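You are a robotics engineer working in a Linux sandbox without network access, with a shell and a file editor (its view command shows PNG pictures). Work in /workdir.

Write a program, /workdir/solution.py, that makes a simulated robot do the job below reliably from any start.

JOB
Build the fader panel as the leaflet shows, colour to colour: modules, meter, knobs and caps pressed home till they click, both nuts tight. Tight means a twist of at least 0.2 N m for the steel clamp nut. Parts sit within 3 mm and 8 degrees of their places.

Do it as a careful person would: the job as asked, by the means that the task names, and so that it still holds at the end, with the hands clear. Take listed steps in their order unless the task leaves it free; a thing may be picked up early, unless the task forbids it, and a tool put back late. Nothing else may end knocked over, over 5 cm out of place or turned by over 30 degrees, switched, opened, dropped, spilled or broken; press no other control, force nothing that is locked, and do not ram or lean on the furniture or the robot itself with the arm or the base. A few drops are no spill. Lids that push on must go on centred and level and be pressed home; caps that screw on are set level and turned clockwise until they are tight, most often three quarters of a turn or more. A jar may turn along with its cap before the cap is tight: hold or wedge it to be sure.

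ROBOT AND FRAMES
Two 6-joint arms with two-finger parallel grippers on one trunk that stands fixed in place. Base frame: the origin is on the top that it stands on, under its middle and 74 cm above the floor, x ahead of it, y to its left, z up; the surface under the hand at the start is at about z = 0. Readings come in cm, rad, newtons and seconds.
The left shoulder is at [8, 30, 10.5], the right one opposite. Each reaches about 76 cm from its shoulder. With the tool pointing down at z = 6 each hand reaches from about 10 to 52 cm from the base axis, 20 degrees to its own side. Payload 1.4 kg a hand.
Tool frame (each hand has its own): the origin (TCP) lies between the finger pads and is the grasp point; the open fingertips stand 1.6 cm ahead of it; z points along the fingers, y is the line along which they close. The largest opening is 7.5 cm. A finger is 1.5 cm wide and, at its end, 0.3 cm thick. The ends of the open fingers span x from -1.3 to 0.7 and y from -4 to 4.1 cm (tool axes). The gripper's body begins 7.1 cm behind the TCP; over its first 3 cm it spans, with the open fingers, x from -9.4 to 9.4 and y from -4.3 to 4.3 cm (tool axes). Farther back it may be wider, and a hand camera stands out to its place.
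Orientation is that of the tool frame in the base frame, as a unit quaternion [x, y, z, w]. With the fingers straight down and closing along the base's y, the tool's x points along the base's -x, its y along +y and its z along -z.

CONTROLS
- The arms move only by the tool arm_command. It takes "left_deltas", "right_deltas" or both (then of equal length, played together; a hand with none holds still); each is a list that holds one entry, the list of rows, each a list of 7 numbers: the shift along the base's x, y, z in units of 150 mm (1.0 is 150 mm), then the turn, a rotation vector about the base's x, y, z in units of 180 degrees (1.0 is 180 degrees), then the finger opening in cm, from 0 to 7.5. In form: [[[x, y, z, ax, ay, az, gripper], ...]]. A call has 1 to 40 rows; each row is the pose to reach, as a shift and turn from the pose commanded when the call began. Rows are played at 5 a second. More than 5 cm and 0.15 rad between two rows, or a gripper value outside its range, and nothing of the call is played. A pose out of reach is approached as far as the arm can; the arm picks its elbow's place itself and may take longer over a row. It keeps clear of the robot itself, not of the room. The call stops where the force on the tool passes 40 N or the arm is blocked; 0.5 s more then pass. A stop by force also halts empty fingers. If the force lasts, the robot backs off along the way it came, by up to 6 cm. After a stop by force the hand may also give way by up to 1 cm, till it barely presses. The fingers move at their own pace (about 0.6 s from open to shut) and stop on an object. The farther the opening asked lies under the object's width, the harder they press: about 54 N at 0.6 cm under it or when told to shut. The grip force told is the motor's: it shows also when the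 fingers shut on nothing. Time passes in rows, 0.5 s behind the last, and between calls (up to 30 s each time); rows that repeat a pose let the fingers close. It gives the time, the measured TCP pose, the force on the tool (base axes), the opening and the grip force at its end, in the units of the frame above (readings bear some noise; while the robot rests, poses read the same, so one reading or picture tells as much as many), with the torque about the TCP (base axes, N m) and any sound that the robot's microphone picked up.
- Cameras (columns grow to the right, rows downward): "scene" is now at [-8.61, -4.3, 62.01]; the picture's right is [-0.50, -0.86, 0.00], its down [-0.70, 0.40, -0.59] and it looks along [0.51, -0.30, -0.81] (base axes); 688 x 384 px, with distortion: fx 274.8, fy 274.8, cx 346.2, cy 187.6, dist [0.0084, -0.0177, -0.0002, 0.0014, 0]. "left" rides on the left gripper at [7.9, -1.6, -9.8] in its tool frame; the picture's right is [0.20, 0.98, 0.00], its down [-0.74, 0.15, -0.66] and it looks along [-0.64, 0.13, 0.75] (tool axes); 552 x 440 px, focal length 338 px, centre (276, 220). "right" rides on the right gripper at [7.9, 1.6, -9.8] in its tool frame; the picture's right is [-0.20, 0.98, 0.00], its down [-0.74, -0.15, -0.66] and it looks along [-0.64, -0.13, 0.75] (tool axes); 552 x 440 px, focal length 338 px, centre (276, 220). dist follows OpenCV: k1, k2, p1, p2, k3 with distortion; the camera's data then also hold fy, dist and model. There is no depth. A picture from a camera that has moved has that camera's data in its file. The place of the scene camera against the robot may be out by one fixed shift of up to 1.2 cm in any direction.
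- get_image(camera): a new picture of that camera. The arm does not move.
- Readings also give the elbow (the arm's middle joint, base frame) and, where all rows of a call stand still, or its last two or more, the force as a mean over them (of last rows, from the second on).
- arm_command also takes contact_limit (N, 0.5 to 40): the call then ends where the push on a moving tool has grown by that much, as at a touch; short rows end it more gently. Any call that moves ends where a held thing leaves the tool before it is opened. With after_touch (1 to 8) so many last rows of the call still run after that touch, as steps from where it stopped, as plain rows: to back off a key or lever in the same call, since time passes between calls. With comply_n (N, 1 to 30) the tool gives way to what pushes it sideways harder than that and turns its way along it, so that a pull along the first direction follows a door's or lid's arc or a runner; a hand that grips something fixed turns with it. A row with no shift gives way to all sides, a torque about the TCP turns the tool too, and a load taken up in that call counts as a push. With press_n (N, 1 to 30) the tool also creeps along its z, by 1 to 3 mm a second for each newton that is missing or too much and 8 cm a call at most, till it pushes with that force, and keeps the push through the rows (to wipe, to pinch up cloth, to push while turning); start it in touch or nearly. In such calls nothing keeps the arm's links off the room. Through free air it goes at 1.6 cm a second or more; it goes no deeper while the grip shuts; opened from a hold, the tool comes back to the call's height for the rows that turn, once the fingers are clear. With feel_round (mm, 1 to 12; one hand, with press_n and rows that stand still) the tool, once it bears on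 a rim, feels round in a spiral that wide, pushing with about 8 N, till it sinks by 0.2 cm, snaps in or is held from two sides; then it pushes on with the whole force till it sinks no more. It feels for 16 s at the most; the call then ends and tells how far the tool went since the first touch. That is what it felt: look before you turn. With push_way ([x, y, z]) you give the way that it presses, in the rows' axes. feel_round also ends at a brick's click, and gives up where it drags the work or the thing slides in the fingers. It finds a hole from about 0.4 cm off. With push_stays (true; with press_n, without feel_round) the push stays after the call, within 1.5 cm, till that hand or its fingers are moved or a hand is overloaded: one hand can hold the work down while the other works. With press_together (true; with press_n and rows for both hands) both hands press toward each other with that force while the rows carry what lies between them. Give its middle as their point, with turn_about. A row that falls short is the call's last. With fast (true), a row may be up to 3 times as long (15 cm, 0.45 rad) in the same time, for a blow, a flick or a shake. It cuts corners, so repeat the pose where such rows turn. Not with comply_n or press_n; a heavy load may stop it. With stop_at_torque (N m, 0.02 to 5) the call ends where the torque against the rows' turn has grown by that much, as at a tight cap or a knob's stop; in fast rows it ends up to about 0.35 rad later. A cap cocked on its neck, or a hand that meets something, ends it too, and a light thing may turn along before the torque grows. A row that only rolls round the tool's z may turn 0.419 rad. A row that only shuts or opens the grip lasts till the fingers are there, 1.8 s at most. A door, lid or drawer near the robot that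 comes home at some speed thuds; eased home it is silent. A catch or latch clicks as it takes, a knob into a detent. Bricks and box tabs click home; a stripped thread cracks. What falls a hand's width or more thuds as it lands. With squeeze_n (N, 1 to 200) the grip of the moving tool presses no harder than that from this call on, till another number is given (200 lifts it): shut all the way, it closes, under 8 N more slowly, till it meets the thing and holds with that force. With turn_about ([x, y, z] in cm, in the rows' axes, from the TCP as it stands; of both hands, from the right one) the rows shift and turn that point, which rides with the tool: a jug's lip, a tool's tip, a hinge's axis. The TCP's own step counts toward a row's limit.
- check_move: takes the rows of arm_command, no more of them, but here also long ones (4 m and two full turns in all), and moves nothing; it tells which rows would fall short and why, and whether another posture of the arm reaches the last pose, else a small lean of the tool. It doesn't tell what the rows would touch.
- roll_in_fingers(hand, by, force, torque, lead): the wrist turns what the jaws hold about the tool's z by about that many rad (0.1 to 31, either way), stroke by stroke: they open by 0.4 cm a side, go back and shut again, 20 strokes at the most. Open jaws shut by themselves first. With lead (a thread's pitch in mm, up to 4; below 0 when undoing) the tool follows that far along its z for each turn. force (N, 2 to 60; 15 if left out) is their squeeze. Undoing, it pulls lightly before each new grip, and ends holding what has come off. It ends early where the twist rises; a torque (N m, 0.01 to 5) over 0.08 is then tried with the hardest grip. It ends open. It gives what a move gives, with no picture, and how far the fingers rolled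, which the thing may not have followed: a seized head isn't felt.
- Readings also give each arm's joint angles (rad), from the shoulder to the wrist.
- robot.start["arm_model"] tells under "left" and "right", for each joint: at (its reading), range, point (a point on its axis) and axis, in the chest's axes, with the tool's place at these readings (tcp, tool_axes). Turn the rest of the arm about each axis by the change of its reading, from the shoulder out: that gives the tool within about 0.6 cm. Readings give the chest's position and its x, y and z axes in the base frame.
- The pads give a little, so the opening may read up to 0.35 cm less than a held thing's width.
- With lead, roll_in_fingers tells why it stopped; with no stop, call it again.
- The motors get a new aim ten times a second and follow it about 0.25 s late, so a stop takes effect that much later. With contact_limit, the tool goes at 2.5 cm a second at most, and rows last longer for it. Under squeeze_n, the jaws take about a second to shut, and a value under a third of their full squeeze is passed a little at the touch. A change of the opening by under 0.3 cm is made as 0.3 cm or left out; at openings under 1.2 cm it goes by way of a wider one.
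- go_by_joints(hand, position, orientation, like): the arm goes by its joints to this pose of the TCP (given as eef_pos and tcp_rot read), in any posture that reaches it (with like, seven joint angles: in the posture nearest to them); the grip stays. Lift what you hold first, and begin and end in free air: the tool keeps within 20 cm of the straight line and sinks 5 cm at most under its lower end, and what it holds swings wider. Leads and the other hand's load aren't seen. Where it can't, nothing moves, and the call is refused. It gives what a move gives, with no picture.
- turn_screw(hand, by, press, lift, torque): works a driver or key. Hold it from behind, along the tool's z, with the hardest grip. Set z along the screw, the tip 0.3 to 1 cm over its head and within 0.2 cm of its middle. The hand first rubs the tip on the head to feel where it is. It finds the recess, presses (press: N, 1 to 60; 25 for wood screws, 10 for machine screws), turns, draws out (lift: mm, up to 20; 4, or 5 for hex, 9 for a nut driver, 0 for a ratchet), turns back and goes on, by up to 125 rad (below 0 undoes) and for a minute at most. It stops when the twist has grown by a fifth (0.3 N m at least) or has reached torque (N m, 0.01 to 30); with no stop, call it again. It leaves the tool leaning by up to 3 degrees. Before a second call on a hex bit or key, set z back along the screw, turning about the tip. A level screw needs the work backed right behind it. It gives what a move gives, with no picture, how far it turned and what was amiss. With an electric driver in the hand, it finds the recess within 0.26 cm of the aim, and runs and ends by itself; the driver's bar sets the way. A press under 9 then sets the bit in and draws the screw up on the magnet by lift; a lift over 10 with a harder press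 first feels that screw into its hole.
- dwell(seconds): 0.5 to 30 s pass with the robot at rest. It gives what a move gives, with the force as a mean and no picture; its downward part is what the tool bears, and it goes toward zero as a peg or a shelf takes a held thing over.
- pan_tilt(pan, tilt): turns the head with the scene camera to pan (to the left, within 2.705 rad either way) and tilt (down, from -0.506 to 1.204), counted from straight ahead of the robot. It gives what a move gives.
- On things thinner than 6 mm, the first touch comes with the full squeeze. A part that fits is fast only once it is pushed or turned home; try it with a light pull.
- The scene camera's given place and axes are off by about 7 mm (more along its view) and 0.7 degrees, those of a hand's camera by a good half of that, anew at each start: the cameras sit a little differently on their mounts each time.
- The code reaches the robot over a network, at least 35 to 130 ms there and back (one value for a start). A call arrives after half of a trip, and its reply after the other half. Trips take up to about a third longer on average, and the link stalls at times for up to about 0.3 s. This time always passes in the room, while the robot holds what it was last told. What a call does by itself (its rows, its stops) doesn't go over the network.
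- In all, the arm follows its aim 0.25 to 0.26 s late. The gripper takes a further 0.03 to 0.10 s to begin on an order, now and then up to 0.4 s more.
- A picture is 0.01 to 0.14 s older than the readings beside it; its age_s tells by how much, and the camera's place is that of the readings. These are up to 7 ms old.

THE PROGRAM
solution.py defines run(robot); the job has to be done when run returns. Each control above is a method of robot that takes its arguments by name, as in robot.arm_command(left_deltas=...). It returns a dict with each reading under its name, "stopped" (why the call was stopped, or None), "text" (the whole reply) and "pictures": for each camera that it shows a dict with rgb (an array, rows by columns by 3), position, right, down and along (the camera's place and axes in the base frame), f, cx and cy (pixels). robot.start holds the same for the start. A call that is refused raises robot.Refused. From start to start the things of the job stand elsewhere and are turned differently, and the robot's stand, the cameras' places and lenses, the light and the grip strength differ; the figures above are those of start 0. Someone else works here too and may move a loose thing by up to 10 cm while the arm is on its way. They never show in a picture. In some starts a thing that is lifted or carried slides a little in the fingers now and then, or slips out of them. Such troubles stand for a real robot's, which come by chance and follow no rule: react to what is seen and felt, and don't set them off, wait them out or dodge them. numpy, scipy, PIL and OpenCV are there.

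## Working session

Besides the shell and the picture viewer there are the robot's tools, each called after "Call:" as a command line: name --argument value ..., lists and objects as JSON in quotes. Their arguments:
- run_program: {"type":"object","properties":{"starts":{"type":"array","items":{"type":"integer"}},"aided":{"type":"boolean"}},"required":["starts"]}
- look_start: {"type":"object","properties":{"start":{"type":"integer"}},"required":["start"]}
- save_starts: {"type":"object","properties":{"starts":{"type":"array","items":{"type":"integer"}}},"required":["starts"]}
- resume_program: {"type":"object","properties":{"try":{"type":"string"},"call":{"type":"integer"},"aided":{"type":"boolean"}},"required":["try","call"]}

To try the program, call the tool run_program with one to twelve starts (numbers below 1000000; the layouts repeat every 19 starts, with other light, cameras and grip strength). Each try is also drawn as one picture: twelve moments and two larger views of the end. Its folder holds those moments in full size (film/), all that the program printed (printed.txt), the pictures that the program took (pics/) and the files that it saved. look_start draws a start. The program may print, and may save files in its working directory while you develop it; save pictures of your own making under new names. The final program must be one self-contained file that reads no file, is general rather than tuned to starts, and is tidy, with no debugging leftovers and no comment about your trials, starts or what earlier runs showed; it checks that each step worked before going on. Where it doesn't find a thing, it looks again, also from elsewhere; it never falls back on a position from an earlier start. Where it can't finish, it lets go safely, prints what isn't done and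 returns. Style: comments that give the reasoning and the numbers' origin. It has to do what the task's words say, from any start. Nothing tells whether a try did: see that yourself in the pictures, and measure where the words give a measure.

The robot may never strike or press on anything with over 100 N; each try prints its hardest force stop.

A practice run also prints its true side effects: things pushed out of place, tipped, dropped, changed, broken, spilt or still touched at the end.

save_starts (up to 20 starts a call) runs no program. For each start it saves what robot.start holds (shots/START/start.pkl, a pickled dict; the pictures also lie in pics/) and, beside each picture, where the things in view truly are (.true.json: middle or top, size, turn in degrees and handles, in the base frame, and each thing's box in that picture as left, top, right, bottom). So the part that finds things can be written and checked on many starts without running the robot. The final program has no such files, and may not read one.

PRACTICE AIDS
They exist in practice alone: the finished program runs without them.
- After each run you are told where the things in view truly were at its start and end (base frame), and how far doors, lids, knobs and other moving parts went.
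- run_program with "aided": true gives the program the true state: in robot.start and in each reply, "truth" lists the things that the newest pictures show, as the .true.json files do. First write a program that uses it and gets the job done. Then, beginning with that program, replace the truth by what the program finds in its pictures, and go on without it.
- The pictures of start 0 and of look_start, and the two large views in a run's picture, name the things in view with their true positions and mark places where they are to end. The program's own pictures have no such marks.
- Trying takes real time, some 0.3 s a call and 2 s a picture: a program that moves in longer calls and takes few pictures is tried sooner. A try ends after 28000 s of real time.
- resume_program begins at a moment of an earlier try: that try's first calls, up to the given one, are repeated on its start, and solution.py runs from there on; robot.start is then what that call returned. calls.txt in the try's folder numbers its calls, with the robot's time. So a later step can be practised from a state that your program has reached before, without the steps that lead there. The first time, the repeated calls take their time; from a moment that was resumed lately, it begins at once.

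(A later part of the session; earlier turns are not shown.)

```bash
cd /workdir; cat src/a_geometry.py src/b_vision.py src/c_models.py
```

```text
import functools
import itertools
import time

import cv2
import numpy as np
from scipy.spatial import ConvexHull
from scipy.spatial.transform import Rotation

# ---------------------------------------------------------------------------
# Poses are 4 x 4 matrices; lengths are in cm, angles in rad.
# ---------------------------------------------------------------------------

DEG = np.pi / 180
EX, EY, EZ = np.eye(3)


def unit(v):
    v = np.asarray(v, float)
    return v / np.maximum(np.linalg.norm(v, axis=-1, keepdims=True), 1e-12)


def rotation(vector):
    return cv2.Rodrigues(np.asarray(vector, float).reshape(3, 1))[0]


def rotation_vector(R):
    return Rotation.from_matrix(R).as_rotvec()


def pose(position=(0, 0, 0), R=np.eye(3)):
    """One pose, or an array of them."""
    T = np.zeros(np.broadcast_shapes(np.shape(position)[:-1], R.shape[:-2]) + (4, 4))
    T[..., :3, :3], T[..., :3, 3], T[..., 3, 3] = R, position, 1
    return T


def flat_pose(x, y, z, yaw=0.0):
    return pose((x, y, z), rotation(yaw * EZ))


def turn(vector):
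    return pose(R=rotation(vector))


def inverse(T):
    return pose(-T[:3, :3].T @ T[:3, 3], T[:3, :3].T)


def apply(T, points):
    return np.asarray(points, float) @ T[:3, :3].T + T[:3, 3]


def shifted(T, by):
    """T moved by a vector of the outer frame."""
    return pose(by) @ T


def small_pose(six):
    """The pose of a shift and a rotation vector."""
    return pose(six[:3], rotation(six[3:]))


def six_of(T):
    return np.r_[T[:3, 3], rotation_vector(T[:3, :3])]


def gap(A, B):
    """Shift and turn, in the outer frame's axes, that bring pose A to pose B."""
    return np.r_[B[:3, 3] - A[:3, 3], rotation_vector(B[:3, :3] @ A[:3, :3].T)]


def nudged(T, six):
    """The converse of gap()."""
    return pose(T[:3, 3] + six[:3], rotation(six[3:]) @ T[:3, :3])


def yaw_of(T):
    return np.arctan2(T[1, 0] - T[0, 1], T[0, 0] + T[1, 1])


def wrap(angle):
    return (angle + np.pi) % (2 * np.pi) - np.pi


def angle_between(a, b):
    return np.arccos(np.clip(unit(a) @ unit(b), -1, 1))


def adjoint(T):
    """Carries small motions (shift, turn) from the axes of T into the outer frame."""
    A = np.zeros((6, 6))
    A[:3, :3] = A[3:, 3:] = T[:3, :3]
    A[:3, 3:] = np.cross(T[:3, 3], T[:3, :3].T).T
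    return A


def spread(frame, shift, twist):
    """Covariance of a pose that is uncertain along and about the axes of frame."""
    S = adjoint(frame) * np.r_[np.broadcast_to(shift, 3), np.broadcast_to(twist, 3)]
    return S @ S.T


def carried(T, covariance):
    return adjoint(T) @ covariance @ adjoint(T).T
from a_geometry import *

# ---------------------------------------------------------------------------
# Edge models, and fitting them to a picture.
# ---------------------------------------------------------------------------

# Across an edge, towards a face of such a colour, this mix of R, G and B grows.
# The mix for blue is nought for the duller blue of the mat.
KEYS = {None: (0, 0, 0), "light": (1, 1, 1), "dark": (-1, -1, -1),
        "red": (1, -0.6, -0.4), "yellow": (0.6, 0.4, -1), "green": (-0.6, 1, -0.4),
        "blue": (-0.2, -1, 0.9)}


class Solid:
    """A convex body, which hides what is behind it and is in the fingers' way."""

    def __init__(self, corners, planes=None):
        self.corners = np.asarray(corners, float)
        if planes is None:
            planes = np.unique(ConvexHull(self.corners).equations.round(5), axis=0)
        self.planes = planes

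    def moved(self, T):
        return Solid(apply(T, self.corners), self.planes @ inverse(T))

    def clearance(self, points):
        """A lower bound of the points' distance from the body; below 0 inside it."""
        return (points @ self.planes[:, :3].T + self.planes[:, 3]).max(axis=-1)


def box_solid(low, high):
    planes = np.c_[np.r_[np.eye(3), -np.eye(3)], np.r_[-np.asarray(high, float), low]]
    return Solid(list(itertools.product(*zip(low, high))), planes)


class Shape:
    """Points along the edges of a rigid thing, its solids, and its paint: (corners, colour).

    Each point has its edge's direction, the normals of the two faces that meet
    there, a radius (a rounded edge is seen that far out from the point), the way
    into the first face, and colour keys for when the edge is an outline or a crease.
    """

    FIELDS = ("point", "along", "face1", "face2", "inward", "radius", "outline_key",
              "crease_key", "weight")
    VECTORS = ("along", "face1", "face2", "inward")

    def __init__(self, step=0.4):
        self.step = step
        self.solids, self.paint = [], []
        for name in self.FIELDS:
            setattr(self, name, np.zeros(0 if name in ("radius", "weight") else (0, 3)))

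    def add(self, point, along, face1, face2, inward, radius=0.0, outline=None, crease=None,
            weight=1.0):
        n = len(point)
        # The points of one edge share their errors, so a long edge counts less per point.
        values = (point, along, face1, face2, inward, radius, KEYS[outline], KEYS[crease],
                  weight / np.sqrt(n))
        for name, value in zip(self.FIELDS, values):
            old = getattr(self, name)
            setattr(self, name, np.concatenate([old, np.broadcast_to(value, (n,) + old.shape[1:])]))

    def line(self, a, b, face1, face2, inward=None, **style):
        a, b = np.asarray(a, float), np.asarray(b, float)
        n = max(2, int(np.linalg.norm(b - a) / self.step + 0.437))
        share = (np.arange(n) + 1.0) / (n + 1)
        inward = -np.asarray(face2, float) if inward is None else inward
        self.add(a + share[:, None] * (b - a), unit(b - a), face1, face2, inward, **style)

    def rectangle(self, x0, x1, y0, y1, z):
        """The sides of a level rectangle, each with its outward normal."""
        return [((x0, y0, z), (x0, y1, z), -EX), ((x1, y0, z), (x1, y1, z), EX),
                ((x0, y0, z), (x1, y0, z), -EY), ((x0, y1, z), (x1, y1, z), EY)]

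    def box(self, x0, x1, y0, y1, z0, z1, colour=None, crease=None, round_by=0.0, edges="tsb",
            weight=1.0):
        """A block; edges tells which count: top, sides (the upright ones), bottom."""
        self.solids.append(box_solid((x0, y0, z0), (x1, y1, z1)))
        self.paint.append((self.solids[-1].corners, colour))
        r = round_by
        x0, x1, y0, y1 = x0 + r, x1 - r, y0 + r, y1 - r
        style = dict(radius=r, outline=colour, weight=weight)
        for letter, z, up in (("t", z1 - r, EZ), ("b", z0 + r, -EZ)):
            if letter in edges:
                for a, b, out in self.rectangle(x0, x1, y0, y1, z):
                    self.line(a, b, up, out, crease=crease if letter == "t" else None, **style)
        if "s" in edges:
            for (x, nx), (y, ny) in itertools.product(((x0, -EX), (x1, EX)), ((y0, -EY), (y1, EY))):
                self.line((x, y, z0 + r), (x, y, z1 - r), nx, ny, **style)

    def patch(self, x0, x1, y0, y1, z, colour, up=EZ, weight=1.0):
        """A rectangle printed on a level face."""
        self.paint.append((np.array(list(itertools.product((x0, x1), (y0, y1), (z,)))), colour))
        for a, b, out in self.rectangle(x0, x1, y0, y1, z):
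            self.line(a, b, up, up, inward=-out, crease=colour, weight=weight)

    def pocket(self, x0, x1, y0, y1, z):
        """The rim of a recess, whose walls are darker than the face round it."""
        for a, b, out in self.rectangle(x0, x1, y0, y1, z):
            self.line(a, b, EZ, -out, outline="light", crease="light")

    def round_points(self, x, y, z, radius):
        n = max(12, 4 * int(2 * np.pi * radius / self.step / 4 + 0.437))
        angle = np.arange(n) * 2 * np.pi / n
        out = np.c_[np.cos(angle), np.sin(angle), np.zeros(n)]
        return (x, y, z) + radius * out, np.cross(EZ, out), out

    def ring(self, x, y, z, radius, up=EZ, weight=1.0, **style):
        """The rim of a round end."""
        point, along, out = self.round_points(x, y, z, radius)
        self.add(point, along, up, out, -out, weight=2 * weight, **style)

    def disc(self, x, y, z, radius, colour, up=EZ, weight=1.0):
        """A round mark or hole on a level face."""
        point, along, out = self.round_points(x, y, z, radius)
        self.add(point, along, up, up, -out, crease=colour, weight=2 * weight)

    def shaft(self, x, y, z0, z1, radius, colour=None, weight=1.0):
        """The side of a cylinder, which is seen as two outlines."""
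        for side in (1, -1):
            self.line((x, y, z0), (x, y, z1), np.zeros(3), np.zeros(3), radius=side * radius,
                      outline=colour, weight=weight)
        angle = np.arange(12) * np.pi / 6
        self.solids.append(Solid([(x + radius * np.cos(a), y + radius * np.sin(a), z)
                                  for a in angle for z in (z0, z1)]))
        self.paint.append((self.solids[-1].corners, colour))

    def moved(self, T):
        out = Shape(self.step)
        for name in self.FIELDS:
            value = getattr(self, name)
            setattr(out, name, value @ T[:3, :3].T if name in self.VECTORS else value)
        out.point = apply(T, self.point)
        out.solids = [solid.moved(T) for solid in self.solids]
        out.paint = [(apply(T, corners), colour) for corners, colour in self.paint]
        return out

    @classmethod
    def joined(cls, shapes):
        out = cls()
        for name in cls.FIELDS:
            setattr(out, name, np.concatenate([getattr(s, name) for s in shapes]))
        out.solids = [solid for s in shapes for solid in s.solids]
        out.paint = [coat for s in shapes for coat in s.paint]
        return out


def hidden(points, solids, grow):
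    """Which points (camera frame) lie behind one of the solids, each grown by grow."""
    if not solids or not len(points):
        return np.zeros(len(points), bool)
    planes = np.concatenate([s.planes for s in solids]).astype(np.float32)
    first = np.cumsum([0] + [len(s.planes) for s in solids[:-1]])
    rate = planes[:, :3] @ points.T.astype(np.float32)
    rate[np.abs(rate) < 1e-6] = 1e-6
    share = (grow - planes[:, 3:]) / rate
    enter = np.maximum.reduceat(np.where(rate < 0, share, 0), first)
    leave = np.minimum.reduceat(np.where(rate > 0, share, 1), first)
    return (enter < leave).any(axis=0)


class Picture:
    """An image with its lens. blockers are solids in the camera's frame, such as the fingers."""

    def __init__(self, data, name="scene"):
        self.name, self.rgb = name, np.asarray(data["rgb"], np.uint8)
        self.height, self.width = self.rgb.shape[:2]
        self.focal = np.array([data["f"], data.get("fy", data["f"])], float)
        self.centre = np.array([data["cx"], data["cy"]]) - 0.5
        self.dist = np.asarray(data["dist"], float) if "dist" in data else None
        axes = np.c_[data["right"], data["down"], data["along"]]
        self.given = pose(data["position"], Rotation.from_matrix(axes).as_matrix())
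        self.camera = self.given
        self.blockers = []
        grey = self.soft.mean(axis=2)
        self.grain = max(0.15, 1.5 * float(np.median(np.abs(np.diff(grey, axis=1)))))

    @property
    @functools.lru_cache(maxsize=3)
    def soft(self):
        return cv2.GaussianBlur(self.rgb.astype(np.float32), (0, 0), 0.7)

    @property
    @functools.lru_cache(maxsize=1)
    def edge_field(self):
        """Strength and direction of the edges, as the cosine and sine of twice their normal's angle."""
        dx, dy = (cv2.Sobel(self.soft, cv2.CV_32F, *order, scale=0.25) for order in ((1, 0), (0, 1)))
        xx, xy, yy = (dx * dx).sum(2), (dx * dy).sum(2), (dy * dy).sum(2)
        clear = 4 * (2.5 * self.grain + 0.025 * self.soft.mean(axis=2)) ** 2
        return cv2.GaussianBlur(np.dstack([xx - yy, 2 * xy]) / (xx + yy + clear)[..., None], (0, 0), 1.3)

    def project(self, points):
        xy = points[..., :2] / np.maximum(points[..., 2:], 0.5)
        if self.dist is not None:
            k1, k2, p1, p2, k3 = self.dist
            x, y = xy[..., 0], xy[..., 1]
            r2 = np.minimum(x * x + y * y, 3.0)
            bulge = 1 + r2 * (k1 + r2 * (k2 + r2 * k3))
            xy = np.stack([x * bulge + 2 * p1 * x * y + p2 * (r2 + 2 * x * x),
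                           y * bulge + p1 * (r2 + 2 * y * y) + 2 * p2 * x * y], axis=-1)
        return xy * self.focal + self.centre

    def pixel(self, points):
        """Where points of the base frame appear."""
        return self.project(apply(inverse(self.camera), points))

    def on_level(self, pixel, z):
        """The points at height z (base frame) that pixels show."""
        xy = (np.asarray(pixel, float) - self.centre) / self.focal
        if self.dist is not None:
            xy = cv2.undistortPoints(xy.reshape(-1, 1, 2), np.eye(3), self.dist).reshape(xy.shape)
        ray = xy @ self.camera[:3, :2].T + self.camera[:3, 2]
        return self.camera[:3, 3] + ray * (np.asarray(z)[..., None] - self.camera[2, 3]) / np.minimum(ray[..., 2:], -1e-3)

    def inside(self, uv, border=3):
        return ((uv >= border) & (uv <= (self.width - 1 - border, self.height - 1 - border))).all(-1)

    def shows(self, points, solids=(), grow=0.1):
        """Which points (base frame) are in view, hidden neither by blockers nor by these solids."""
        back = inverse(self.camera)
        local = apply(back, points)
        seen = (local[:, 2] > 2) & self.inside(self.project(local))
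        seen[seen] = ~hidden(local[seen], self.blockers + [s.moved(back) for s in solids], grow)
        return seen

    def sample(self, uv, image=None):
        """Colours, or the values of another image, at an array (n, m, 2) of places."""
        image = self.soft if image is None else image
        return cv2.remap(image, uv.astype(np.float32), None, cv2.INTER_LINEAR,
                         borderMode=cv2.BORDER_REPLICATE)


class Edges:
    """The edge points of a shape that a picture shows when the shape is at T (camera frame)."""

    def __init__(self, picture, shape, T, blockers=(), anywhere=False):
        R = T[:3, :3].T
        point, along = apply(T, shape.point), shape.along @ R
        face1, face2, inward = shape.face1 @ R, shape.face2 @ R, shape.inward @ R
        sight = unit(point)
        seen1, seen2 = -(face1 * sight).sum(1), -(face2 * sight).sum(1)
        across = unit(np.cross(along, sight))
        curved = ~shape.face1.any(axis=1)
        outline = curved | (seen1 * seen2 < 0)
        away = np.where(curved, np.sign(shape.radius), np.sign(((face1 + face2) * across).sum(1)))
        point = point + across * (away * np.abs(shape.radius) * outline)[:, None]
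        inward = np.where(outline[:, None], -across * away[:, None], inward)
        # A face seen edge-on brings two edges too close together to tell apart.
        keep = curved | (np.maximum(seen1, seen2) > 0.15)
        keep &= outline | ((shape.radius == 0) & (np.minimum(seen1, seen2) > 0.12))
        keep &= (point[:, 2] > 2) & (np.abs((along * sight).sum(1)) < 0.97)
        if not anywhere:
< truncated lines 359-387 >
...or k in (-1.5, 0, 1.5)) / 3
        change = colour[:, 2:] - colour[:, :-2]
        contrast = np.linalg.norm(change, axis=2)
        keyed = np.einsum("nsc,nc->ns", change, self.key)
        contrast[(keyed < 0.1 * contrast) & self.key.any(axis=1)[:, None]] = 0
        contrast[~picture.inside(places[:, 1:-1], 1)] = 0
        # What counts as a clear edge scales with the grain and with the brightness there.
        clear = 2.5 * picture.grain + 0.025 * colour[:, 1:-1].mean(axis=2)
        return steps[1:-1], contrast ** 2 / (contrast ** 2 + 2 * clear ** 2), contrast

    def match(self, picture, doubt):
        """Offset of the likeliest edge from each point, and its strength."""
        doubt = np.broadcast_to(doubt, len(self))
        steps, strength, contrast = self.profiles(picture, int(min(12, 2 + 2.5 * doubt.max())))
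        peak = np.zeros_like(contrast, bool)
        peak[:, 1:-1] = (contrast[:, 1:-1] > contrast[:, :-2]) & (contrast[:, 1:-1] >= contrast[:, 2:])
        merit = peak * strength * contrast ** 0.5 * np.exp(-0.5 * (steps / doubt[:, None]) ** 2)
        best = np.clip(merit.argmax(axis=1), 1, len(steps) - 2)
        row = np.arange(len(self))
        a, b, c = (contrast[row, best + k] for k in (-1, 0, 1))
        offset = steps[best] + np.clip(0.25 * (c - a) / np.maximum(2 * b - a - c, 1e-6), -0.25, 0.25)
        return offset, strength[row, best] * peak[row, best]


def root(covariance):
    values, vectors = np.linalg.eigh(covariance)
    return vectors * np.sqrt(np.maximum(values, 1e-14))


class Fit:
    """A shape's pose T in the camera's frame, from its edges and a prior (T0, covariance).

    support is the share of the visible edge points that found an edge where the fit
    puts them, count their number; information tells what the picture alone fixes.
    """

    NOISE = 0.35  # px: error of one whole edge

    def __init__(self, picture, shape, T0, covariance, blockers=(), start=None, search=True):
        self.T, self.covariance = T0 if start is None else start, covariance
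        self.support, self.count, self.information = 0.0, 0, np.zeros((6, 6))
        S = root(covariance)
        z = np.zeros(6) if start is None else np.linalg.solve(S, six_of(start @ inverse(T0)))
        doubts = (1.5, 1.0, 0.8, 0.8) if search else (2.5, 1.5, 1.0, 0.8, 0.8)
        for round_ in range(2 * search + len(doubts)):
            edges = Edges(picture, shape, self.T, blockers)
            if len(edges) < 6:
                return
            J = edges.motion @ S
            if round_ < 2 * search:
                step = self.search(picture, edges, J, z, 1.0 if round_ == 0 else 0.4)
            else:
                doubt = doubts[round_ - 2 * search]
                offset, strength = edges.match(picture, doubt)
                step = np.zeros(6)
                for _ in range(4):
                    miss = (offset - J @ step) / (0.7 * doubt)
                    w = edges.weight * strength / (1 + miss ** 2) ** 2 / self.NOISE ** 2
                    H = J.T @ (w[:, None] * J) + np.eye(6)
                    step = np.linalg.solve(H, J.T @ (w * offset) - z)
            z = z + step
            self.T = small_pose(S @ step) @ self.T
        self.covariance = S @ np.linalg.solve(H, S.T)
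        self.information = edges.motion.T @ (w[:, None] * edges.motion)
        self.strain = float(np.linalg.norm(z))
        self.edges, self.found = edges, strength * (np.abs(offset - J @ step) < 1.0)
        self.count = len(edges)
        self.support = float(np.average(self.found, weights=edges.weight))

    @staticmethod
    def search(picture, edges, J, z, width):
        """The step that puts most points on edges: a random search that narrows down."""
        pick = np.unique(np.linspace(0, len(edges) - 1, 400).astype(int))
        size = width * np.linalg.norm(J, axis=1)
        reach = int(np.clip(3 * np.percentile(size, 80) + 2, 3, 45))
        strength = edges.profiles(picture, reach)[1][pick]
        J, weight, row = J[pick], edges.weight[pick] * len(edges) / len(pick), np.arange(len(pick))
        random = np.random.default_rng(0)
        best, steps = np.zeros((1, 6)), random.normal(size=(1500, 6)) * width
        # Directions in which the points move much are narrowed first.
        gain, axes = np.linalg.eigh(J.T @ J / len(J))
        for blur in np.geomspace(max(0.8, reach / 7), 0.6, 5):
            table = cv2.GaussianBlur(strength, (2 * int(5 * blur) + 1, 1), 2 * blur, sigmaY=0.1,
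                                     borderType=cv2.BORDER_CONSTANT) * np.sqrt(max(1, blur))
            steps = np.r_[best, steps]
            at = np.clip(np.rint(2 * (steps @ J.T + reach)).astype(int), 0, 4 * reach)
            score = table[row, at] @ weight - 0.25 * ((steps + z) ** 2).sum(1)
            best = steps[np.argsort(-score)[:12]]
            jitter = np.minimum(0.5 * width, 0.6 * blur / np.sqrt(gain + 1e-9))
            steps = np.repeat(best, 50, axis=0) + (random.normal(size=(600, 6)) * jitter) @ axes.T
        return best[0]


def best_fit(picture, shape, T0, covariance, blockers=(), tries=6, enough=0.7):
    """Fit() from several starts, for a prior so wide that it may lock on the wrong edges."""
    random, S = np.random.default_rng(1), root(covariance)
    best = Fit(picture, shape, T0, covariance, blockers)
    for _ in range(tries - 1):
        if best.support >= enough:
            break
        fit = Fit(picture, shape, T0, covariance, blockers, start=small_pose(S @ random.normal(size=6)) @ T0)
        best = max(best, fit, key=lambda f: f.support * min(f.count, 60))
    return best
from b_vision import *

# ---------------------------------------------------------------------------
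# The things of the job. Sizes are triangulated from hand camera pictures.
# Each frame has its origin in the middle of the thing's underside, z up.
# ---------------------------------------------------------------------------

COLOURS = ("red", "yellow", "blue", "green")  # the bays, from left (+y) to right
MAT = 1.0  # top of the parts board over the table
DECK = 4.37  # top of the console over the table
BAY_FLOOR = 1.95
BAY_Y = {colour: (1.5 - i) * 4.2 for i, colour in enumerate(COLOURS)}
PLATE = 2.68  # top of a module's face plate
POST_X = {"knob": 5.3, "fader cap": -2.59, "keycap": -6.72}
STUD_X, STUD_Y, STUD_TOP = 8.3, 9.7, 7.0
METER_X, METER_Y = -2.0, -13.3


def console_shape():
    """Origin on the table under the middle of the four bays; the studs are towards +x."""
    s = Shape(0.5)
    s.box(-10.19, 10.19, -17.19, 11.19, MAT, DECK)
    s.solids = [box_solid((x0, -17.19, MAT), (x1, 11.19, DECK)) for x0, x1 in ((-10.19, -7.57), (7.57, 10.19))]
    walls = [11.19]
    for colour, y in BAY_Y.items():
        s.pocket(-7.57, 7.57, y - 1.87, y + 1.87, DECK)
        s.patch(-1.02, 5.02, y - 0.42, y + 0.42, BAY_FLOOR, "yellow", weight=0.5)
        s.patch(-9.97, -8.85, y - 1.71, y + 1.71, DECK, colour)
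        walls += [y + 1.87, y - 1.87]
    walls.append(-17.19)
    s.solids += [box_solid((-10.19, a, MAT), (10.19, b, DECK)) for a, b in zip(walls[1::2], walls[::2])]
    s.pocket(METER_X - 3.37, METER_X + 3.37, METER_Y - 2.37, METER_Y + 2.37, DECK)
    for side in (1, -1):
        s.shaft(STUD_X, side * STUD_Y, DECK, STUD_TOP - 0.1, 0.295, weight=0.5)
    return s


def module_shape(colour):
    s = Shape(0.4)
    s.box(-8.6, 8.6, -2.04, 2.04, PLATE - 0.2, PLATE, colour="light", edges="t")
    s.box(-7.45, 7.45, -1.78, 1.78, 0, PLATE - 0.2, edges="sb", weight=0.5)
    s.box(0.65, 2.56, -1.27, 1.27, PLATE, 4.11, colour=colour)
    x = POST_X["fader cap"]
    s.patch(x - 2.57, x + 2.57, -0.16, 0.16, PLATE, "dark")
    s.step = 0.25
    s.box(x - 0.71, x + 0.71, -0.41, 0.41, PLATE, 2.75, colour="dark", edges="tb")
    s.solids.append(box_solid((x - 0.4, -0.15, PLATE), (x + 0.4, 0.15, 3.7)))
    x = POST_X["keycap"]
    s.box(x - 0.72, x + 0.72, -0.72, 0.72, PLATE, 2.77, colour="dark", edges="tb")
    s.box(x - 0.245, x + 0.245, -0.245, 0.245, 2.77, 3.415, colour=colour, edges="ts")
    x = POST_X["knob"]
    s.ring(x, 0, 2.87, 0.55, weight=0.5)
    s.shaft(x, 0, 2.87, 3.67, 0.295, weight=0.3)
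    return s


def meter_shape(colour=None):
    s = Shape(0.4)
    s.box(-3.6, 3.6, -2.58, 2.58, 1.91, 3.49, round_by=0.19)
    s.box(-3.26, 3.26, -2.26, 2.26, 0, 1.91, edges="sb")
    s.patch(-0.9, 2.89, -2.207, 2.207, 3.49, "light")
    s.step = 0.2
    s.disc(-2.1, 0, 3.49, 0.36, "light")
    return s


def bar_shape(colour=None):
    s = Shape(0.5)
    s.box(-1.0, 1.0, -10.79, 10.79, 0, 0.88)
    s.step = 0.2
    for side in (1, -1):
        s.disc(0, side * STUD_Y, 0.88, 0.34, "dark")
    return s


def gripper_solids(opening):
    """What the hand camera sees of fingers and gripper, in the tool's frame."""
    tip = [(0.78, -0.08, 1.45), (0.78, 0.3, 1.45), (-0.55, -0.08, 1.4), (-0.55, 0.3, 1.4)]
    knee = [(0.78, 0.76, -1.38), (0.78, 0.05, -1.38), (-2.9, 0.05, -1.38), (-1, 0.76, -1.38)]
    base = [(0.78, 2.45, -5), (0.78, 2.45, -7), (0.78, 0.25, -7), (-7, 0.25, -6), (-7, 0.25, -7), (-3, 2.45, -7)]
    solids = [box_solid((-5, -7, -9), (0.85, 7, -6.4))]
    for side in (1, -1):
        solids += [Solid((np.array(part) + (0, opening / 2, 0)) * (1, side, 1)) for part in (tip + knee, knee + base)]
    return solids


def finger_shape(hand, opening):
    """The edges of the fingers that the hand camera sees clearly; it sits off to one side."""
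    s = Shape(0.25)
    near = 1 if hand == "right" else -1
    for side in (1, -1):
        out = side * EY

        def edge(a, b, face1, face2):
            a, b = ((np.array(p) + (0, opening / 2, 0)) * (1, side, 1) for p in (a, b))
            s.line(a, b, unit(face1), unit(face2))

        edge((0.73, 0.277, 1.4), (0.73, 0.735, -1.38), EX, out + 0.2 * EZ - 0.4 * EX)
        edge((0.73, 0.735, -1.38), (0.73, 2.3, -5.09), EX, out + 0.5 * EZ - 0.4 * EX)
        if side != near or opening > 4:
            edge((-0.54, -0.056, 1.4), (-5.2, 0.23, -4), -out, EZ - EX)
            edge((0.73, -0.056, 1.4), (-0.54, -0.056, 1.4), -out, EZ)
        elif opening < 2.2:
            edge((0.73, -0.056, 1.4), (0.73, 0.28, -5.2), EX, -out)
    return s


def knob_shape(colour):
    s = Shape(0.2)
    s.shaft(0, 0, 0.88, 1.55, 0.793, colour)
    s.shaft(0, 0, 0.02, 0.88, 0.79)
    s.ring(0, 0, 1.55, 0.793, outline=colour)
    s.ring(0, 0, 0.02, 0.79, up=-EZ)
    s.disc(0, 0, 0, 0.31, None, up=-EZ, weight=0.2)
    point, along, out = s.round_points(0, 0, 0.88, 0.793)
    s.add(point, along, out, out, EZ, crease=colour, weight=3)
    return s


def fader_shape(colour):
    s = Shape(0.2)
    s.box(-1.191, 1.191, -0.684, 0.684, 0.01, 1.28, colour=colour)
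    s.patch(-0.1, 0.1, -0.656, 0.656, 1.32, "light")
    return s


def key_shape(colour):
    s = Shape(0.2)
    s.box(-0.931, 0.931, -0.931, 0.931, 0.02, 1.065, colour=colour)
    s.patch(-0.559, 0.559, -0.559, 0.559, 1.115, "light")
    return s


def nut_shape(colour=None):
    s = Shape(0.25)
    s.shaft(0, 0, 0, 1.25, 1.29)
    for z, up in ((1.25, EZ), (0, -EZ)):
        s.ring(0, 0, z, 1.29, up=up, weight=2)
        s.disc(0, 0, z, 0.28, "dark", up=up)
    return s


class Kind:
    """A sort of part.

    mark    its point that is easy to spot in a picture
    turns   in how many ways, round its z, it is the same; round ones get 24
    rests   its other ways of lying on a level, as turns from upright
    grips   (middle, closing direction, width) for the fingers
    bite    how far past that middle the fingertips may go
    seat    its height over the table when it is home
    brim    the height at which it meets its recess or post
    """

    def __init__(self, name, shape_of, mark, turns, rests, grips, bite, seat, brim):
        self.name, self.mark, self.turns = name, np.array(mark, float), turns
        self.shapes = {colour: shape_of(colour) for colour in COLOURS + (None,)}
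        self.corners = np.concatenate([s.corners for s in self.shapes[None].solids])
        self.middle = (self.corners.min(axis=0) + self.corners.max(axis=0)) / 2
        self.small = bool(np.ptp(self.corners, axis=0).max() < 3)
        self.limit = 0.55 if self.small else 0.4  # of the doubt with which it is still taken for found
        self.rests = [np.eye(3)] + [rotation(v) for v in rests]
        self.grips = [(np.array(p, float), axis, width) for p, axis, width in grips]
        self.bite, self.seat, self.brim = bite, seat, brim
        # Points all over it, for tests of clearance.
        points = np.r_[self.corners, self.shapes[None].point]
        self.points = points[np.unique(np.rint(points / 0.9), axis=0, return_index=True)[1]]
        self.spins = np.array([turn(2 * np.pi * k / turns * EZ) for k in range(turns)])

    def plain(self, T):
        """Of the like poses of a round part, the one with y level; a nut has no wrong side up."""
        if self.turns < 24:
            return T
        z = T[:3, 2] * (-1 if self is NUT and T[2, 2] < 0 else 1)
        y = unit(np.cross(EZ, z) if abs(z[2]) < 0.99 else np.cross(z, EX))
        R = np.c_[np.cross(y, z), y, z]
        return pose(apply(T, self.middle) - R @ self.middle, R)


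def round_grips(z, width):
    return [((0, 0, z), rotation(k * np.pi / 12 * EZ) @ EY, width) for k in range(12)]


SIDE_X, SIDE_Y, OVER = np.pi / 2 * EX, np.pi / 2 * EY, np.pi * EY
PANEL = BAY_FLOOR + PLATE
MODULE = Kind("module", module_shape, (1.6, 0, 3.7), 1, [1.47 * EX, -1.47 * EX],
              [((1.6, 0, 3.45), EY, 2.55), ((1.6, 0, 3.45), EX, 1.92)], 0.5, BAY_FLOOR, DECK)
METER = Kind("meter", meter_shape, (1.0, 0, 3.49), 1, [], [((0, 0, 2.7), EY, 5.16)], 0.5, DECK - 1.91, DECK)
BAR = Kind("clamp bar", bar_shape, (0, STUD_Y, 0.88), 2, [],
           [((0, y, 0.44), EX, 2.0) for y in (0, 1.5, -1.5)], 0.25, PANEL, STUD_TOP)
NUT = Kind("nut", nut_shape, (0, 0, 1.25), 24, [SIDE_Y],
           round_grips(0.63, 2.58) + [((0, 0, 0.63), EZ, 1.25)], 0.9, PANEL + 0.88, STUD_TOP)
KNOB = Kind("knob", knob_shape, (0, 0, 1.22), 24, [SIDE_Y, OVER],
            round_grips(0.83, 1.6) + [((0, 0, 0.83), EZ, 1.66)], 0.9, PANEL + 0.2, BAY_FLOOR + 3.7)
FADER = Kind("fader cap", fader_shape, (0, 0, 0.65), 2, [SIDE_X, SIDE_Y, OVER],
             [((0, 0, 0.65), axis, width) for axis, width in ((EY, 1.4), (EX, 2.4), (EZ, 1.3))],
             0.9, PANEL + 0.2, BAY_FLOOR + 3.7)
KEY = Kind("keycap", key_shape, (0, 0, 0.55), 4, [SIDE_Y, OVER],
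           [((0, 0, 0.55), axis, width) for axis, width in ((EY, 1.9), (EX, 1.9), (EZ, 1.1))],
           0.9, PANEL + 0.2, BAY_FLOOR + 3.42)
CAPS = (KNOB, FADER, KEY)
CONSOLE = console_shape()

# (kind, colour, x, y in the console's frame), step by step as the leaflet shows them.
STEPS = [[(MODULE, colour, 0, y) for colour, y in BAY_Y.items()],
         [(METER, None, METER_X, METER_Y)],
         [(BAR, None, STUD_X, 0)],
         [(NUT, None, STUD_X, y) for y in (STUD_Y, -STUD_Y)],
         *([(kind, colour, POST_X[kind.name], y) for colour, y in BAY_Y.items()] for kind in CAPS)]
```

```bash
cd /workdir; cat src/d_arm.py src/e_space.py
```

```text
from c_models import *

# ---------------------------------------------------------------------------
# An arm: where it truly is, and how to get it to a pose in spite of friction.
# ---------------------------------------------------------------------------

OPEN = 7.5
TIP = 1.48  # the fingertips' place along the tool's z, from touching the console


class Chain:
    """The arm's joints, from robot.start["arm_model"]."""

    MOVING = [0, 1, 3, 4, 5, 6]  # the third of the seven readings is a dummy

    def __init__(self, start, hand):
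        model = start["arm_model"][hand]
        chest = pose(start["chest position"], np.array(start["chest axes"]).T)
        self.at, self.range = (np.array(model[k])[self.MOVING] for k in ("at", "range"))
        self.points = apply(chest, np.array(model["point"])[self.MOVING])
        self.axes = unit(np.array(model["axis"])[self.MOVING] @ chest[:3, :3].T)
        axes = Rotation.from_matrix(np.array(model["tool_axes"]).T).as_matrix()
        self.tool = chest @ pose(model["tcp"], axes)
        # With these readings the upper arm stands upright and the rest points along +x.
        self.square = np.array([0, 0, np.pi / 2, 0, np.pi / 2, 0])
        tool, axes, points = self.frames(self.square)
        self.sign = np.sign([axes[0, 2], axes[1, 1], axes[2, 1], axes[3, 1], axes[4, 2], axes[5, 0]])
        self.foot = points[0]
        wrist = np.array([points[4, 0], points[0, 1], points[5, 2]])
        self.wrist_in_tool = apply(inverse(tool), wrist)
        self.tool_axes = tool[:3, :3]
        # The arm's plane as complex numbers: outward + 1j * upward.
        plane = [complex(p[0] - self.foot[0], p[2]) for p in (*points[1:4], wrist)]
        self.shoulder, self.links = plane[0], np.diff(plane)

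    def frames(self, q):
        """The tool's pose, and each joint's axis and a point on it."""
        R, t = np.eye(3), np.zeros(3)
        axes, points = np.empty((6, 3)), np.empty((6, 3))
        for j, angle in enumerate(np.asarray(q) - self.at):
            axes[j], points[j] = R @ self.axes[j], R @ self.points[j] + t
            R = R @ rotation(self.axes[j] * angle)
            t = points[j] - R @ self.points[j]
        return pose(t, R) @ self.tool, axes, points

    def forward(self, q):
        return self.frames(q)[0]

    def jacobian(self, q, point=None):
        """Shift of a point (the TCP if none is given) and turn, per rad of each joint."""
        T, axes, points = self.frames(q)
        return np.r_[np.cross(axes, (T[:3, 3] if point is None else point) - points).T, axes.T]

    def solve(self, T):
        """Joint angles (elbow up) for a tool pose or an array of them; NaN where the arm is too short."""
        x, y, z = np.moveaxis(T[..., :3, :3] @ self.wrist_in_tool + T[..., :3, 3] - self.foot * (1, 1, 0), -1, 0)
        heading = np.arctan2(y, x)
        R = np.moveaxis(T[..., :3, :3] @ self.tool_axes.T, (-2, -1), (0, 1))
        out = np.cos(heading) * R[0] + np.sin(heading) * R[1]
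        across = np.cos(heading) * R[1] - np.sin(heading) * R[0]
        pitch = np.arctan2(-R[2, 0], out[0])
        swing = np.arcsin(np.clip(across[0], -1, 1))
        roll = np.arctan2(-across[2], across[1])
        upper, fore, hand = self.links
        span = np.hypot(x, y) + 1j * z - self.shoulder - hand * np.exp(-1j * pitch)
        bend = (abs(span) ** 2 - abs(upper) ** 2 - abs(fore) ** 2) / (2 * abs(upper) * abs(fore))
        elbow = np.arccos(np.clip(bend, -1, 1)) + np.angle(fore / upper)
        lift = np.angle((upper + fore * np.exp(-1j * elbow)) / span)
        angles = np.stack([heading, lift, elbow, wrap(pitch - lift - elbow), swing, roll], axis=-1)
        return np.where(np.abs(bend)[..., None] < 1, self.square + self.sign * angles, np.nan)

    def leeway(self, q):
        """How near (rad) the joints come to their ends; below 0 where they can't get there."""
        return np.nan_to_num(np.minimum(q - self.range[:, 0], self.range[:, 1] - q).min(axis=-1), nan=-1)

    def within(self, q, margin):
        return np.clip(q, self.range[:, 0] + margin, self.range[:, 1] - margin)

    def weight_torque(self, q):
        """Rough torque (N m) of the arm's own weight on each joint; it only scales the sag."""
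        T, axes, p = self.frames(q)
        centres = np.array([(p[1] + p[2]) / 2, (p[2] + p[3]) / 2, p[3], p[4], apply(T, -11 * EZ)])
        weights = np.triu(np.tile([13.7, 9.8, 4.4, 3.9, 8.8], (6, 1)), -1)
        levers = weights @ centres - weights.sum(1)[:, None] * p
        return (axes[:, 1] * levers[:, 0] - axes[:, 0] * levers[:, 1]) / 100


class Calibration:
    """What lies between the joint readings and the true poses of tool and camera.

    A state is (readings, the side of its backlash that each joint is on).
    """

    ZERO, FOOT, SAG, LASH, MOUNT = (slice(k, k + 6) for k in range(0, 30, 6))
    # Usual values and their spread. The task gives 2 to 6 degrees for the tool and about
    # 4 mm for the camera; sag (rad per N m) and backlash are from pictures of the console.
    USUAL = np.r_[np.zeros(12), np.array([0, 0, 0, 0.4, 0.7, 0]) * DEG,
                  np.array([0.15, 0.04, 0.02, 0.05, 0.08, 0.09]) * DEG, np.zeros(6)]
    SPREAD = np.r_[np.array([1.5, 1.5, 1.5, 2.5, 2.5, 2.5]) * DEG, 1.3, 1.3, 0.6, np.array([0.25, 0.25, 0.8]) * DEG,
                   np.array([0.001, 0.05, 0.08, 0.3, 0.3, 0.1]) * DEG, np.full(6, 0.05 * DEG),
                   np.full(3, 0.3), np.full(3, 0.3 * DEG)]
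    # The right camera in its tool frame; the left one is its mirror image.
    RIGHT_MOUNT = small_pose(np.array([7.87, 1.623, -9.853, -0.5154, -0.6319, 1.6895]))

    def __init__(self, chain, hand):
        self.chain = chain
        self.design = self.RIGHT_MOUNT
        if hand == "left":
            self.design = np.diag([1, -1, 1, 1]) @ self.design @ np.diag([-1, 1, 1, 1])
        self.value, self.covariance = self.USUAL.copy(), np.diag(self.SPREAD ** 2)
        self.sightings = []
        self.drift = np.eye(4)  # what the last picture showed beyond the model; it holds only near there

    @property
    def mount(self):
        return self.design @ small_pose(self.value[self.MOUNT])

    def slack(self, q, side):
        """True joint angles less their readings."""
        v = self.value
        return v[self.ZERO] + v[self.SAG] * self.chain.weight_torque(q) - v[self.LASH] * side

    @property
    def base(self):
        return self.drift @ small_pose(self.value[self.FOOT])

    def tool(self, q, side=0.0):
        return self.base @ self.chain.forward(q + self.slack(q, side))

    def rough_readings(self, poses):
        """The joint readings for many poses at once, the sag left out."""
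        return self.chain.solve(inverse(self.base) @ poses) - self.value[self.ZERO]

    def readings(self, T):
        """The joint readings with which the tool truly is at T, or None."""
        q = self.rough_readings(T)
        return None if np.isnan(q[0]) else q - self.value[self.SAG] * self.chain.weight_torque(q)

    def expect(self, state, place):
        """A thing's pose in the camera, its change with each parameter, and its scatter.

        A state of None stands for a thing that is at that place in the tool's frame.
        """
        if state is None:
            J = np.c_[np.zeros((6, 24)), -np.eye(6)]
            return inverse(self.mount) @ place, J, spread(inverse(self.mount), 0.06, 0.25 * DEG)
        q, side = state
        back = inverse(self.tool(q, side) @ self.mount)
        joints = -adjoint(back @ self.base) @ self.chain.jacobian(q + self.slack(q, side), np.zeros(3))
        J = np.c_[joints, -adjoint(back), joints * self.chain.weight_torque(q), -joints * side, -np.eye(6)]
        # The readings come in steps of 0.1 degrees.
        scatter = joints @ joints.T * (0.06 * DEG) ** 2 + spread(np.eye(4), 0.02, 0.03 * DEG)
        return back @ place, J, scatter

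    def prior(self, state, place):
        T, J, scatter = self.expect(state, place)
        return T, J @ self.covariance @ J.T + scatter

    def learn(self, state, place, fit):
        """Adds a sighting of a thing whose place is known, and solves for all of them anew."""
        self.sightings.append((state, place, fit.T, np.linalg.inv(fit.information + 1e-3 * np.eye(6))))
        del self.sightings[12:-40]
        for _ in range(3 if len(self.sightings) < 8 else 1):
            H, g = np.diag(self.SPREAD ** -2), (self.USUAL - self.value) / self.SPREAD ** 2
            for state, place, seen, blur in self.sightings:
                T, J, scatter = self.expect(state, place)
                miss, W = six_of(seen @ inverse(T)), np.linalg.inv(scatter + blur)
                if seen is not fit.T:
                    W = W / max(1.0, miss @ W @ miss / 20)
                H, g = H + J.T @ W @ J, g + J.T @ W @ miss
            self.covariance = np.linalg.inv(H)
            self.value = self.value + self.covariance @ g


class Arm:
    """Drives one arm by its joints.

    A joint follows its command (aim) only when that leads it by more than its friction
    allows, so every move is commanded that much farther. The lead that each joint needs,
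    backwards and forwards, is learnt from where the moves end.
    """

    DRAG = np.array([0.007, 0.016, 0.012, 0.009, 0.012, 0.009])  # rad, from step responses
    STIFFNESS = np.array([80, 85, 75, 7, 7, 7.0])  # N m per rad, from pressing on the console
    SLIP = 0.0025  # rad: scatter of the place where a joint sticks again
    STEP = np.array([4.6, 0.14])  # a row may go 5 cm and 0.15 rad
    SUBSETS = np.array(list(itertools.product((0, 1), repeat=6)), bool)[1:]

    def __init__(self, robot, hand):
        self.robot, self.hand = robot, hand
        self.chain = Chain(robot.start, hand)
        self.model = Calibration(self.chain, hand)
        self.q, self.side = self.joints_in(robot.start), np.zeros(6)
        self.aim, self.aim_known = self.q.copy(), False
        self.leads = np.array([-self.DRAG, self.DRAG])
        self.grip, self.parked, self.load = OPEN, False, None
        self.read(robot.start)

    def joints_in(self, reply):
        return np.array(reply[self.hand + "_joint angles"])[Chain.MOVING]

    @property
    def lash(self):
        return np.maximum(self.model.value[Calibration.LASH], 2e-4)

    @property
    def state(self):
        return self.q.copy(), self.side.copy()

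    @property
    def here(self):
        """The joint readings that stand for the present pose, backlash taken out."""
        return self.q - self.lash * self.side

    @property
    def tool(self):
        return self.model.tool(self.q, self.side)

    def moved_to(self, q):
        self.side = np.clip(self.side + (q - self.q) / self.lash, -1, 1)
        self.q = q

    def read(self, reply):
        self.reply = reply
        self.moved_to(self.joints_in(reply))
        self.opening = reply[self.hand + "_opening"]
        self.force = np.array(reply.get(self.hand + "_mean force", reply[self.hand + "_wrist_force"]))
        return reply

    def set_aim(self, aim):
        """Commands the joints outright; rows only tell changes, and stops and presses alter the command."""
        T = self.chain.forward(aim)
        self.read(self.robot.go_by_joints(hand=self.hand, position=T[:3, 3].tolist(),
                                          orientation=Rotation.from_matrix(T[:3, :3]).as_quat().tolist(),
                                          like=np.insert(aim, 2, 0.0).tolist()))
        self.aim, self.aim_known = np.array(aim), not self.reply["stopped"]

    def relax(self):
        """Takes all push off the joints."""
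        self.set_aim(self.chain.within(self.q + self.leads.mean(axis=0), 0.01))

    def command(self, aims, free=True, **options):
        """Plays joint commands as rows. free tells that the tool touches nothing at the end."""
        steps, last = [], self.aim
        for aim in aims:
            n, size = 0, 1.0
            while size >= 1:
                n = max(n + 1, int(n * size))
                between = [last + (aim - last) * k / n for k in range(n + 1)]
                poses = [self.chain.forward(q) for q in between]
                size = max((np.linalg.norm(gap(A, B).reshape(2, 3), axis=1) / self.STEP).max()
                           for A, B in zip(poses, poses[1:]))
            steps, last = steps + between[1:], aim
        before = self.q
        for first in range(0, len(steps), 40):
            part, origin = steps[first:first + 40], self.chain.forward(self.aim)
            rows = [np.r_[gap(origin, self.chain.forward(aim)) / np.repeat([15, np.pi], 3), self.grip].tolist()
                    for aim in part]
            reply = self.robot.arm_command(**{self.hand + "_deltas": [rows]}, **options)
            if not reply["stopped"]:
                for aim in part[:-1]:
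                    self.moved_to(np.clip(self.q, aim - self.leads[1], aim - self.leads[0]))
            self.aim = part[-1].copy()
            self.read(reply)
            if reply["stopped"] or "press_n" in options:
                self.aim, self.aim_known = self.q.copy(), False
                return reply
        if free and self.aim_known:
            lead = self.aim - self.q
            for way, sign in enumerate((-1, 1)):
                # A joint that slid shows its lead; one that should have shows that it needs more.
                shown = ((np.abs(self.q - before) > 0.003) & (sign * self.side > 0.5) & (sign * lead > 0)
                         | (sign * (lead - self.leads[way]) > 0))
                change = np.clip(lead - self.leads[way], -0.008, 0.008)
                self.leads[way] += 0.5 * shown * change
        return reply

    def leading(self, path):
        """The commands with which the joints pass along a path of readings."""
        aims, last, aim = [], self.here, self.q + self.leads.mean(axis=0)
        for q in path:
            moves = np.abs(q - last) > 0.001
            aim = np.where(moves, q + np.where(q > last, self.leads[1] + self.lash, self.leads[0] - self.lash), aim)
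            last = np.where(moves, q, last)
            aims.append(aim)
        return aims

    def follow(self, path, **options):
        if not self.aim_known:
            self.relax()
        return self.command(self.leading(path), **options)

    def reaches(self, T, margin=0.05):
        """The readings for a pose, if no joint comes nearer than margin to its end."""
        q = self.model.readings(T)
        return None if q is None or self.chain.leeway(q) < margin else q

    def line(self, goal, step=1.5, origin=None):
        """The readings along the straight line to a pose; None if it leaves the arm's reach."""
        origin = self.tool if origin is None else origin
        way = gap(origin, goal)
        n = int(max(np.linalg.norm(way[:3]) / step, np.linalg.norm(way[3:]) / 0.1)) + 1
        path = [self.reaches(nudged(origin, way * k / n), 0.015) for k in range(1, n + 1)]
        return None if any(q is None for q in path) else path

    def settle(self, goal, shift=0.1, twist=1.0 * DEG, point=np.zeros(3), tries=6):
        """Small corrections until a point of the tool is near its goal; both bounds may be per axis."""
        q = self.model.readings(goal)
        bounds = np.r_[np.broadcast_to(shift, 3), np.broadcast_to(twist, 3)]
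        J = self.chain.jacobian(q, apply(self.chain.forward(q), point)) / bounds[:, None]
        for attempt in range(tries + 1):
            miss = J @ (q - self.here)
            if miss @ miss < 1 or attempt == tries:
                return bool(miss @ miss < 1)
            # Each joint that is moved adds its scatter, so only those move that are worth it.
            best = np.inf
            for joints in self.SUBSETS:
                A = J[:, joints]
                change = np.linalg.solve(A.T @ A + np.eye(joints.sum()) / 0.05 ** 2, A.T @ miss)
                cost = ((miss - A @ change) ** 2).sum() + (A ** 2).sum() * self.SLIP ** 2
                if cost < best and np.abs(change).min() > 0.0011:
                    best, step = cost, np.eye(6)[:, joints] @ change
            if best == np.inf:
                return True
            self.follow([self.here + step])

    def pushing(self, T, point, force):
        """The command with which a point of the tool, which is at T, pushes with a force (N, base axes)."""
        q = self.model.readings(T)
        torque = self.chain.jacobian(q, apply(self.chain.forward(q), point))[:3].T @ force / 100
        drag = np.clip(torque / self.STIFFNESS, -self.DRAG, self.DRAG)
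        return self.chain.within(q + self.leads.mean(axis=0) + drag + torque / self.STIFFNESS, 0.01)

    def set_grip(self, opening, **options):
        self.grip = float(np.clip(opening, 0, OPEN))
        return self.command([self.aim], free=False, **options)

    def picture(self):
        picture = Picture(self.robot.get_image(camera=self.hand)["pictures"][self.hand], self.hand)
        picture.state = self.state
        picture.camera = self.tool @ self.model.mount
        back = inverse(self.model.mount)
        picture.blockers = [solid.moved(back) for solid in gripper_solids(self.opening)]
        return picture
from d_arm import *

# ---------------------------------------------------------------------------
# What is in the hand's way, and ways round it.
# ---------------------------------------------------------------------------

BOARD = (-11.6, 20.4, -43.2, 37.2)  # the parts board: x and y bounds in the console's frame


def post_solid(x, y, radius, z0, z1):
    angle = np.arange(8) * np.pi / 4
    return Solid([(x + 1.04 * radius * np.cos(a), y + 1.04 * radius * np.sin(a), z) for a in angle for z in (z0, z1)])


def room_solids(console, base=np.eye(4)):
    """Table, board, leaflet, walls and cloth as the scene camera shows them round the console,
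    the last three with a centimetre to spare; then the robot's own mast and feet."""
    lean = 28 * np.tan(20 * DEG)
    room = [box_solid((BOARD[0], BOARD[2], -5), (BOARD[1], BOARD[3], MAT)),
            Solid([(x, y, z) for y in (-26, 20) for x, z in ((22.0, 0), (40, 0), (22.0 + lean, 28), (40, 28))]),
            box_solid((42, -100, 0), (60, 100, 90)), box_solid((-60, 65, 0), (60, 90, 90)),
            box_solid((-12, -80, 0), (14, -49, 7))]
    robot = [post_solid(0, 0, radius, 0, top) for radius, top in ((5.5, 6), (3.8, 11), (2.8, 70))]
    for y in (30, -30):
        robot += [box_solid((2.5, y - 10.2, 0), (9.8, y + 10.2, 0.5)), post_solid(6.2, y, 3.8, 0, 13)]
    table = box_solid((-100, -150, -9), (150, 150, 0))
    return [table] + [s.moved(console) for s in room] + [s.moved(base) for s in robot]


@functools.lru_cache(maxsize=32)
def hand_points(opening):
    """Points on the hand (tool frame), and how much room to leave round each."""
    fingers = []
    for z in (TIP, 1.0, 0.5, 0.0, -0.7, -1.4, -2.5, -3.7, -5.0, -6.5):
        far = max(-7.0, -0.54 - 0.86 * (TIP - z))
        thick = np.interp(z, (-5.1, -1.4, TIP), (2.4, 0.74, 0.28))
        for share in np.linspace(0, 1, min(6, int((0.73 - far) / 0.7) + 2)):
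            x, out = 0.73 + share * (far - 0.73), thick + share * (0.28 - thick)
            fingers += [(x, side * (opening / 2 + y), z) for side in (1, -1) for y in (0, out)]
    # The body's size is given for its first 3 cm; the wrist behind it is off the tool's axis.
    body = [(x, y, -7.1) for x in np.linspace(-9.4, 9.4, 9) for y in np.linspace(-4.3, 4.3, 5)]
    body += [(x, y, -11.5) for x in np.linspace(-9.4, 9.4, 5) for y in (-4.3, 0, 4.3)]
    body += [(x, y, z) for x in (-8.4, -4.4, -0.4) for y in (-4, 0, 4) for z in (-16, -21)]
    return np.array(fingers + body), np.r_[np.zeros(len(fingers)), np.full(len(body), 0.3)]


class Obstacles:
    """Solids gathered for quick tests of many points."""

    def __init__(self, solids):
        self.solids = list(solids)
        self.low = np.array([s.corners.min(axis=0) for s in self.solids])
        self.high = np.array([s.corners.max(axis=0) for s in self.solids])

    def clearance(self, points, pad=0.0, most=3.0):
        """The least distance of the points from the solids, or most if it is more than that."""
        near = ((self.low < points.max(axis=0) + most) & (self.high > points.min(axis=0) - most)).all(axis=1)
        solids = [s for s, is_near in zip(self.solids, near) if is_near]
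        if not solids:
            return most
        planes = np.concatenate([s.planes for s in solids])
        first = np.cumsum([0] + [len(s.planes) for s in solids[:-1]])
        distance = np.maximum.reduceat(planes[:, :3] @ points.T + planes[:, 3:], first)
        return min(most, float((distance - pad).min()))

    def room(self, arm, q, opening, load=np.zeros((0, 3))):
        """The clearance of hand, load (points in the tool's frame), elbow and forearm at these readings."""
        points, pad = hand_points(round(opening, 1))
        joints = apply(arm.model.base, arm.chain.frames(q)[2][2:4])
        forearm = joints[0] + np.linspace(0, 1, 4)[:, None] * (joints[1] - joints[0])
        return min(self.clearance(apply(arm.model.tool(q), np.r_[points, load]), np.r_[pad, np.zeros(len(load))]),
                   self.clearance(forearm, 4.5, 8.0))

    def admit(self, T, opening, margin):
        """Whether the hand fits in at T, also if it is off sideways by margin."""
        points, pad = hand_points(round(opening, 1))
        points = apply(T, points) + margin * np.array([EX, EY, -EX, -EY])[:, None]
        return self.clearance(points.reshape(-1, 3), np.tile(pad, 4), 0.5) > 0.1


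def arm_solids(arm):
    """An arm as boxes, for the other one to keep away from and to know what it hides."""
    joints = arm.chain.frames(arm.q)[2]
    cube = np.array(list(itertools.product((-4, 4), repeat=3)))
    ends = [joints[1], joints[2], joints[3], apply(arm.tool, (-4.4, 0, -14))]
    links = [Solid(np.r_[a + cube, b + cube]) for a, b in zip(ends, ends[1:])]
    return links + [Solid(apply(arm.tool, hand_points(round(arm.opening, 1))[0])[::3])]


def raised(arm, q, height):
    """Readings for the same pose that much higher; where the wrist or the reach ends, as near as may be."""
    T = shifted(arm.model.tool(q), height * EZ)
    inward = unit((arm.chain.foot - T[:3, 3]) * (1, 1, 0))
    for back in range(12):
        lifted = arm.model.readings(shifted(T, back * inward))
        if lifted is not None:
            return arm.chain.within(lifted, 0.05)
    return q


def plan_way(arm, goal, obstacles, load=np.zeros((0, 3))):
    """A path of readings to the goal (readings): up, across by the joints, and down.

    load holds points of a held thing in the tool's frame. None if no free way is found.
    """

    def room(q):
        return obstacles.room(arm, q, max(arm.opening, arm.grip), load)

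    def free(a, b, margin):
        n = int(np.abs(b - a) @ (45, 35, 30, 22, 22, 14) / 2.5) + 1
        order = np.argsort(np.abs(np.arange(n + 1) - n / 2))
        return all(room(a + (b - a) * k / n) >= margin for k in order)

    def steps(q, height):
        return [raised(arm, q, h) for h in np.arange(1.5, height + 0.1, 1.5)]

    start, random = arm.here, np.random.default_rng(0)
    heights = sorted(itertools.product((0, 3, 6, 9, 12), repeat=2), key=sum)
    for margin in (2.0, 1.0, 0.3):
        for up, down in heights:
            rise, fall = [start] + steps(start, up), ([goal] + steps(goal, down))[::-1]
            if min(room(rise[-1]), room(fall[0])) < margin:
                continue
            # A corner is given twice, so that the lagging arm doesn't cut it.
            ends = rise[2::2] + rise[-1:] * bool(up), fall[:1] * bool(down) + fall
            if free(rise[-1], fall[0], margin):
                return ends[0] + ends[1]
            for _ in range(30 if up == down >= 6 else 0):
                via = (rise[-1] + fall[0]) / 2 + random.normal(size=6) * (0.3, 0.3, 0.3, 0.2, 0.2, 0.6)
                via = arm.chain.within(via, 0.05)
                if free(rise[-1], via, margin) and free(via, fall[0], margin):
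                    return ends[0] + [via] + ends[1]
    return None


DOWN = np.diag([-1.0, 1.0, -1.0])  # the tool's axes with the fingers down and the camera looking along +x


def tool_pose(position, yaw=0.0, tilt=0.0):
    """Fingers down, the camera looking towards yaw; a tilt swings the fingertips that way."""
    return pose(position, rotation(yaw * EZ) @ rotation(-tilt * EY) @ DOWN)


def turned(R, count):
    """A rotation, turned about the vertical in count equal steps."""
    return Rotation.from_rotvec(np.outer(np.arange(count) * 2 * np.pi / count, EZ)).as_matrix() @ R
```

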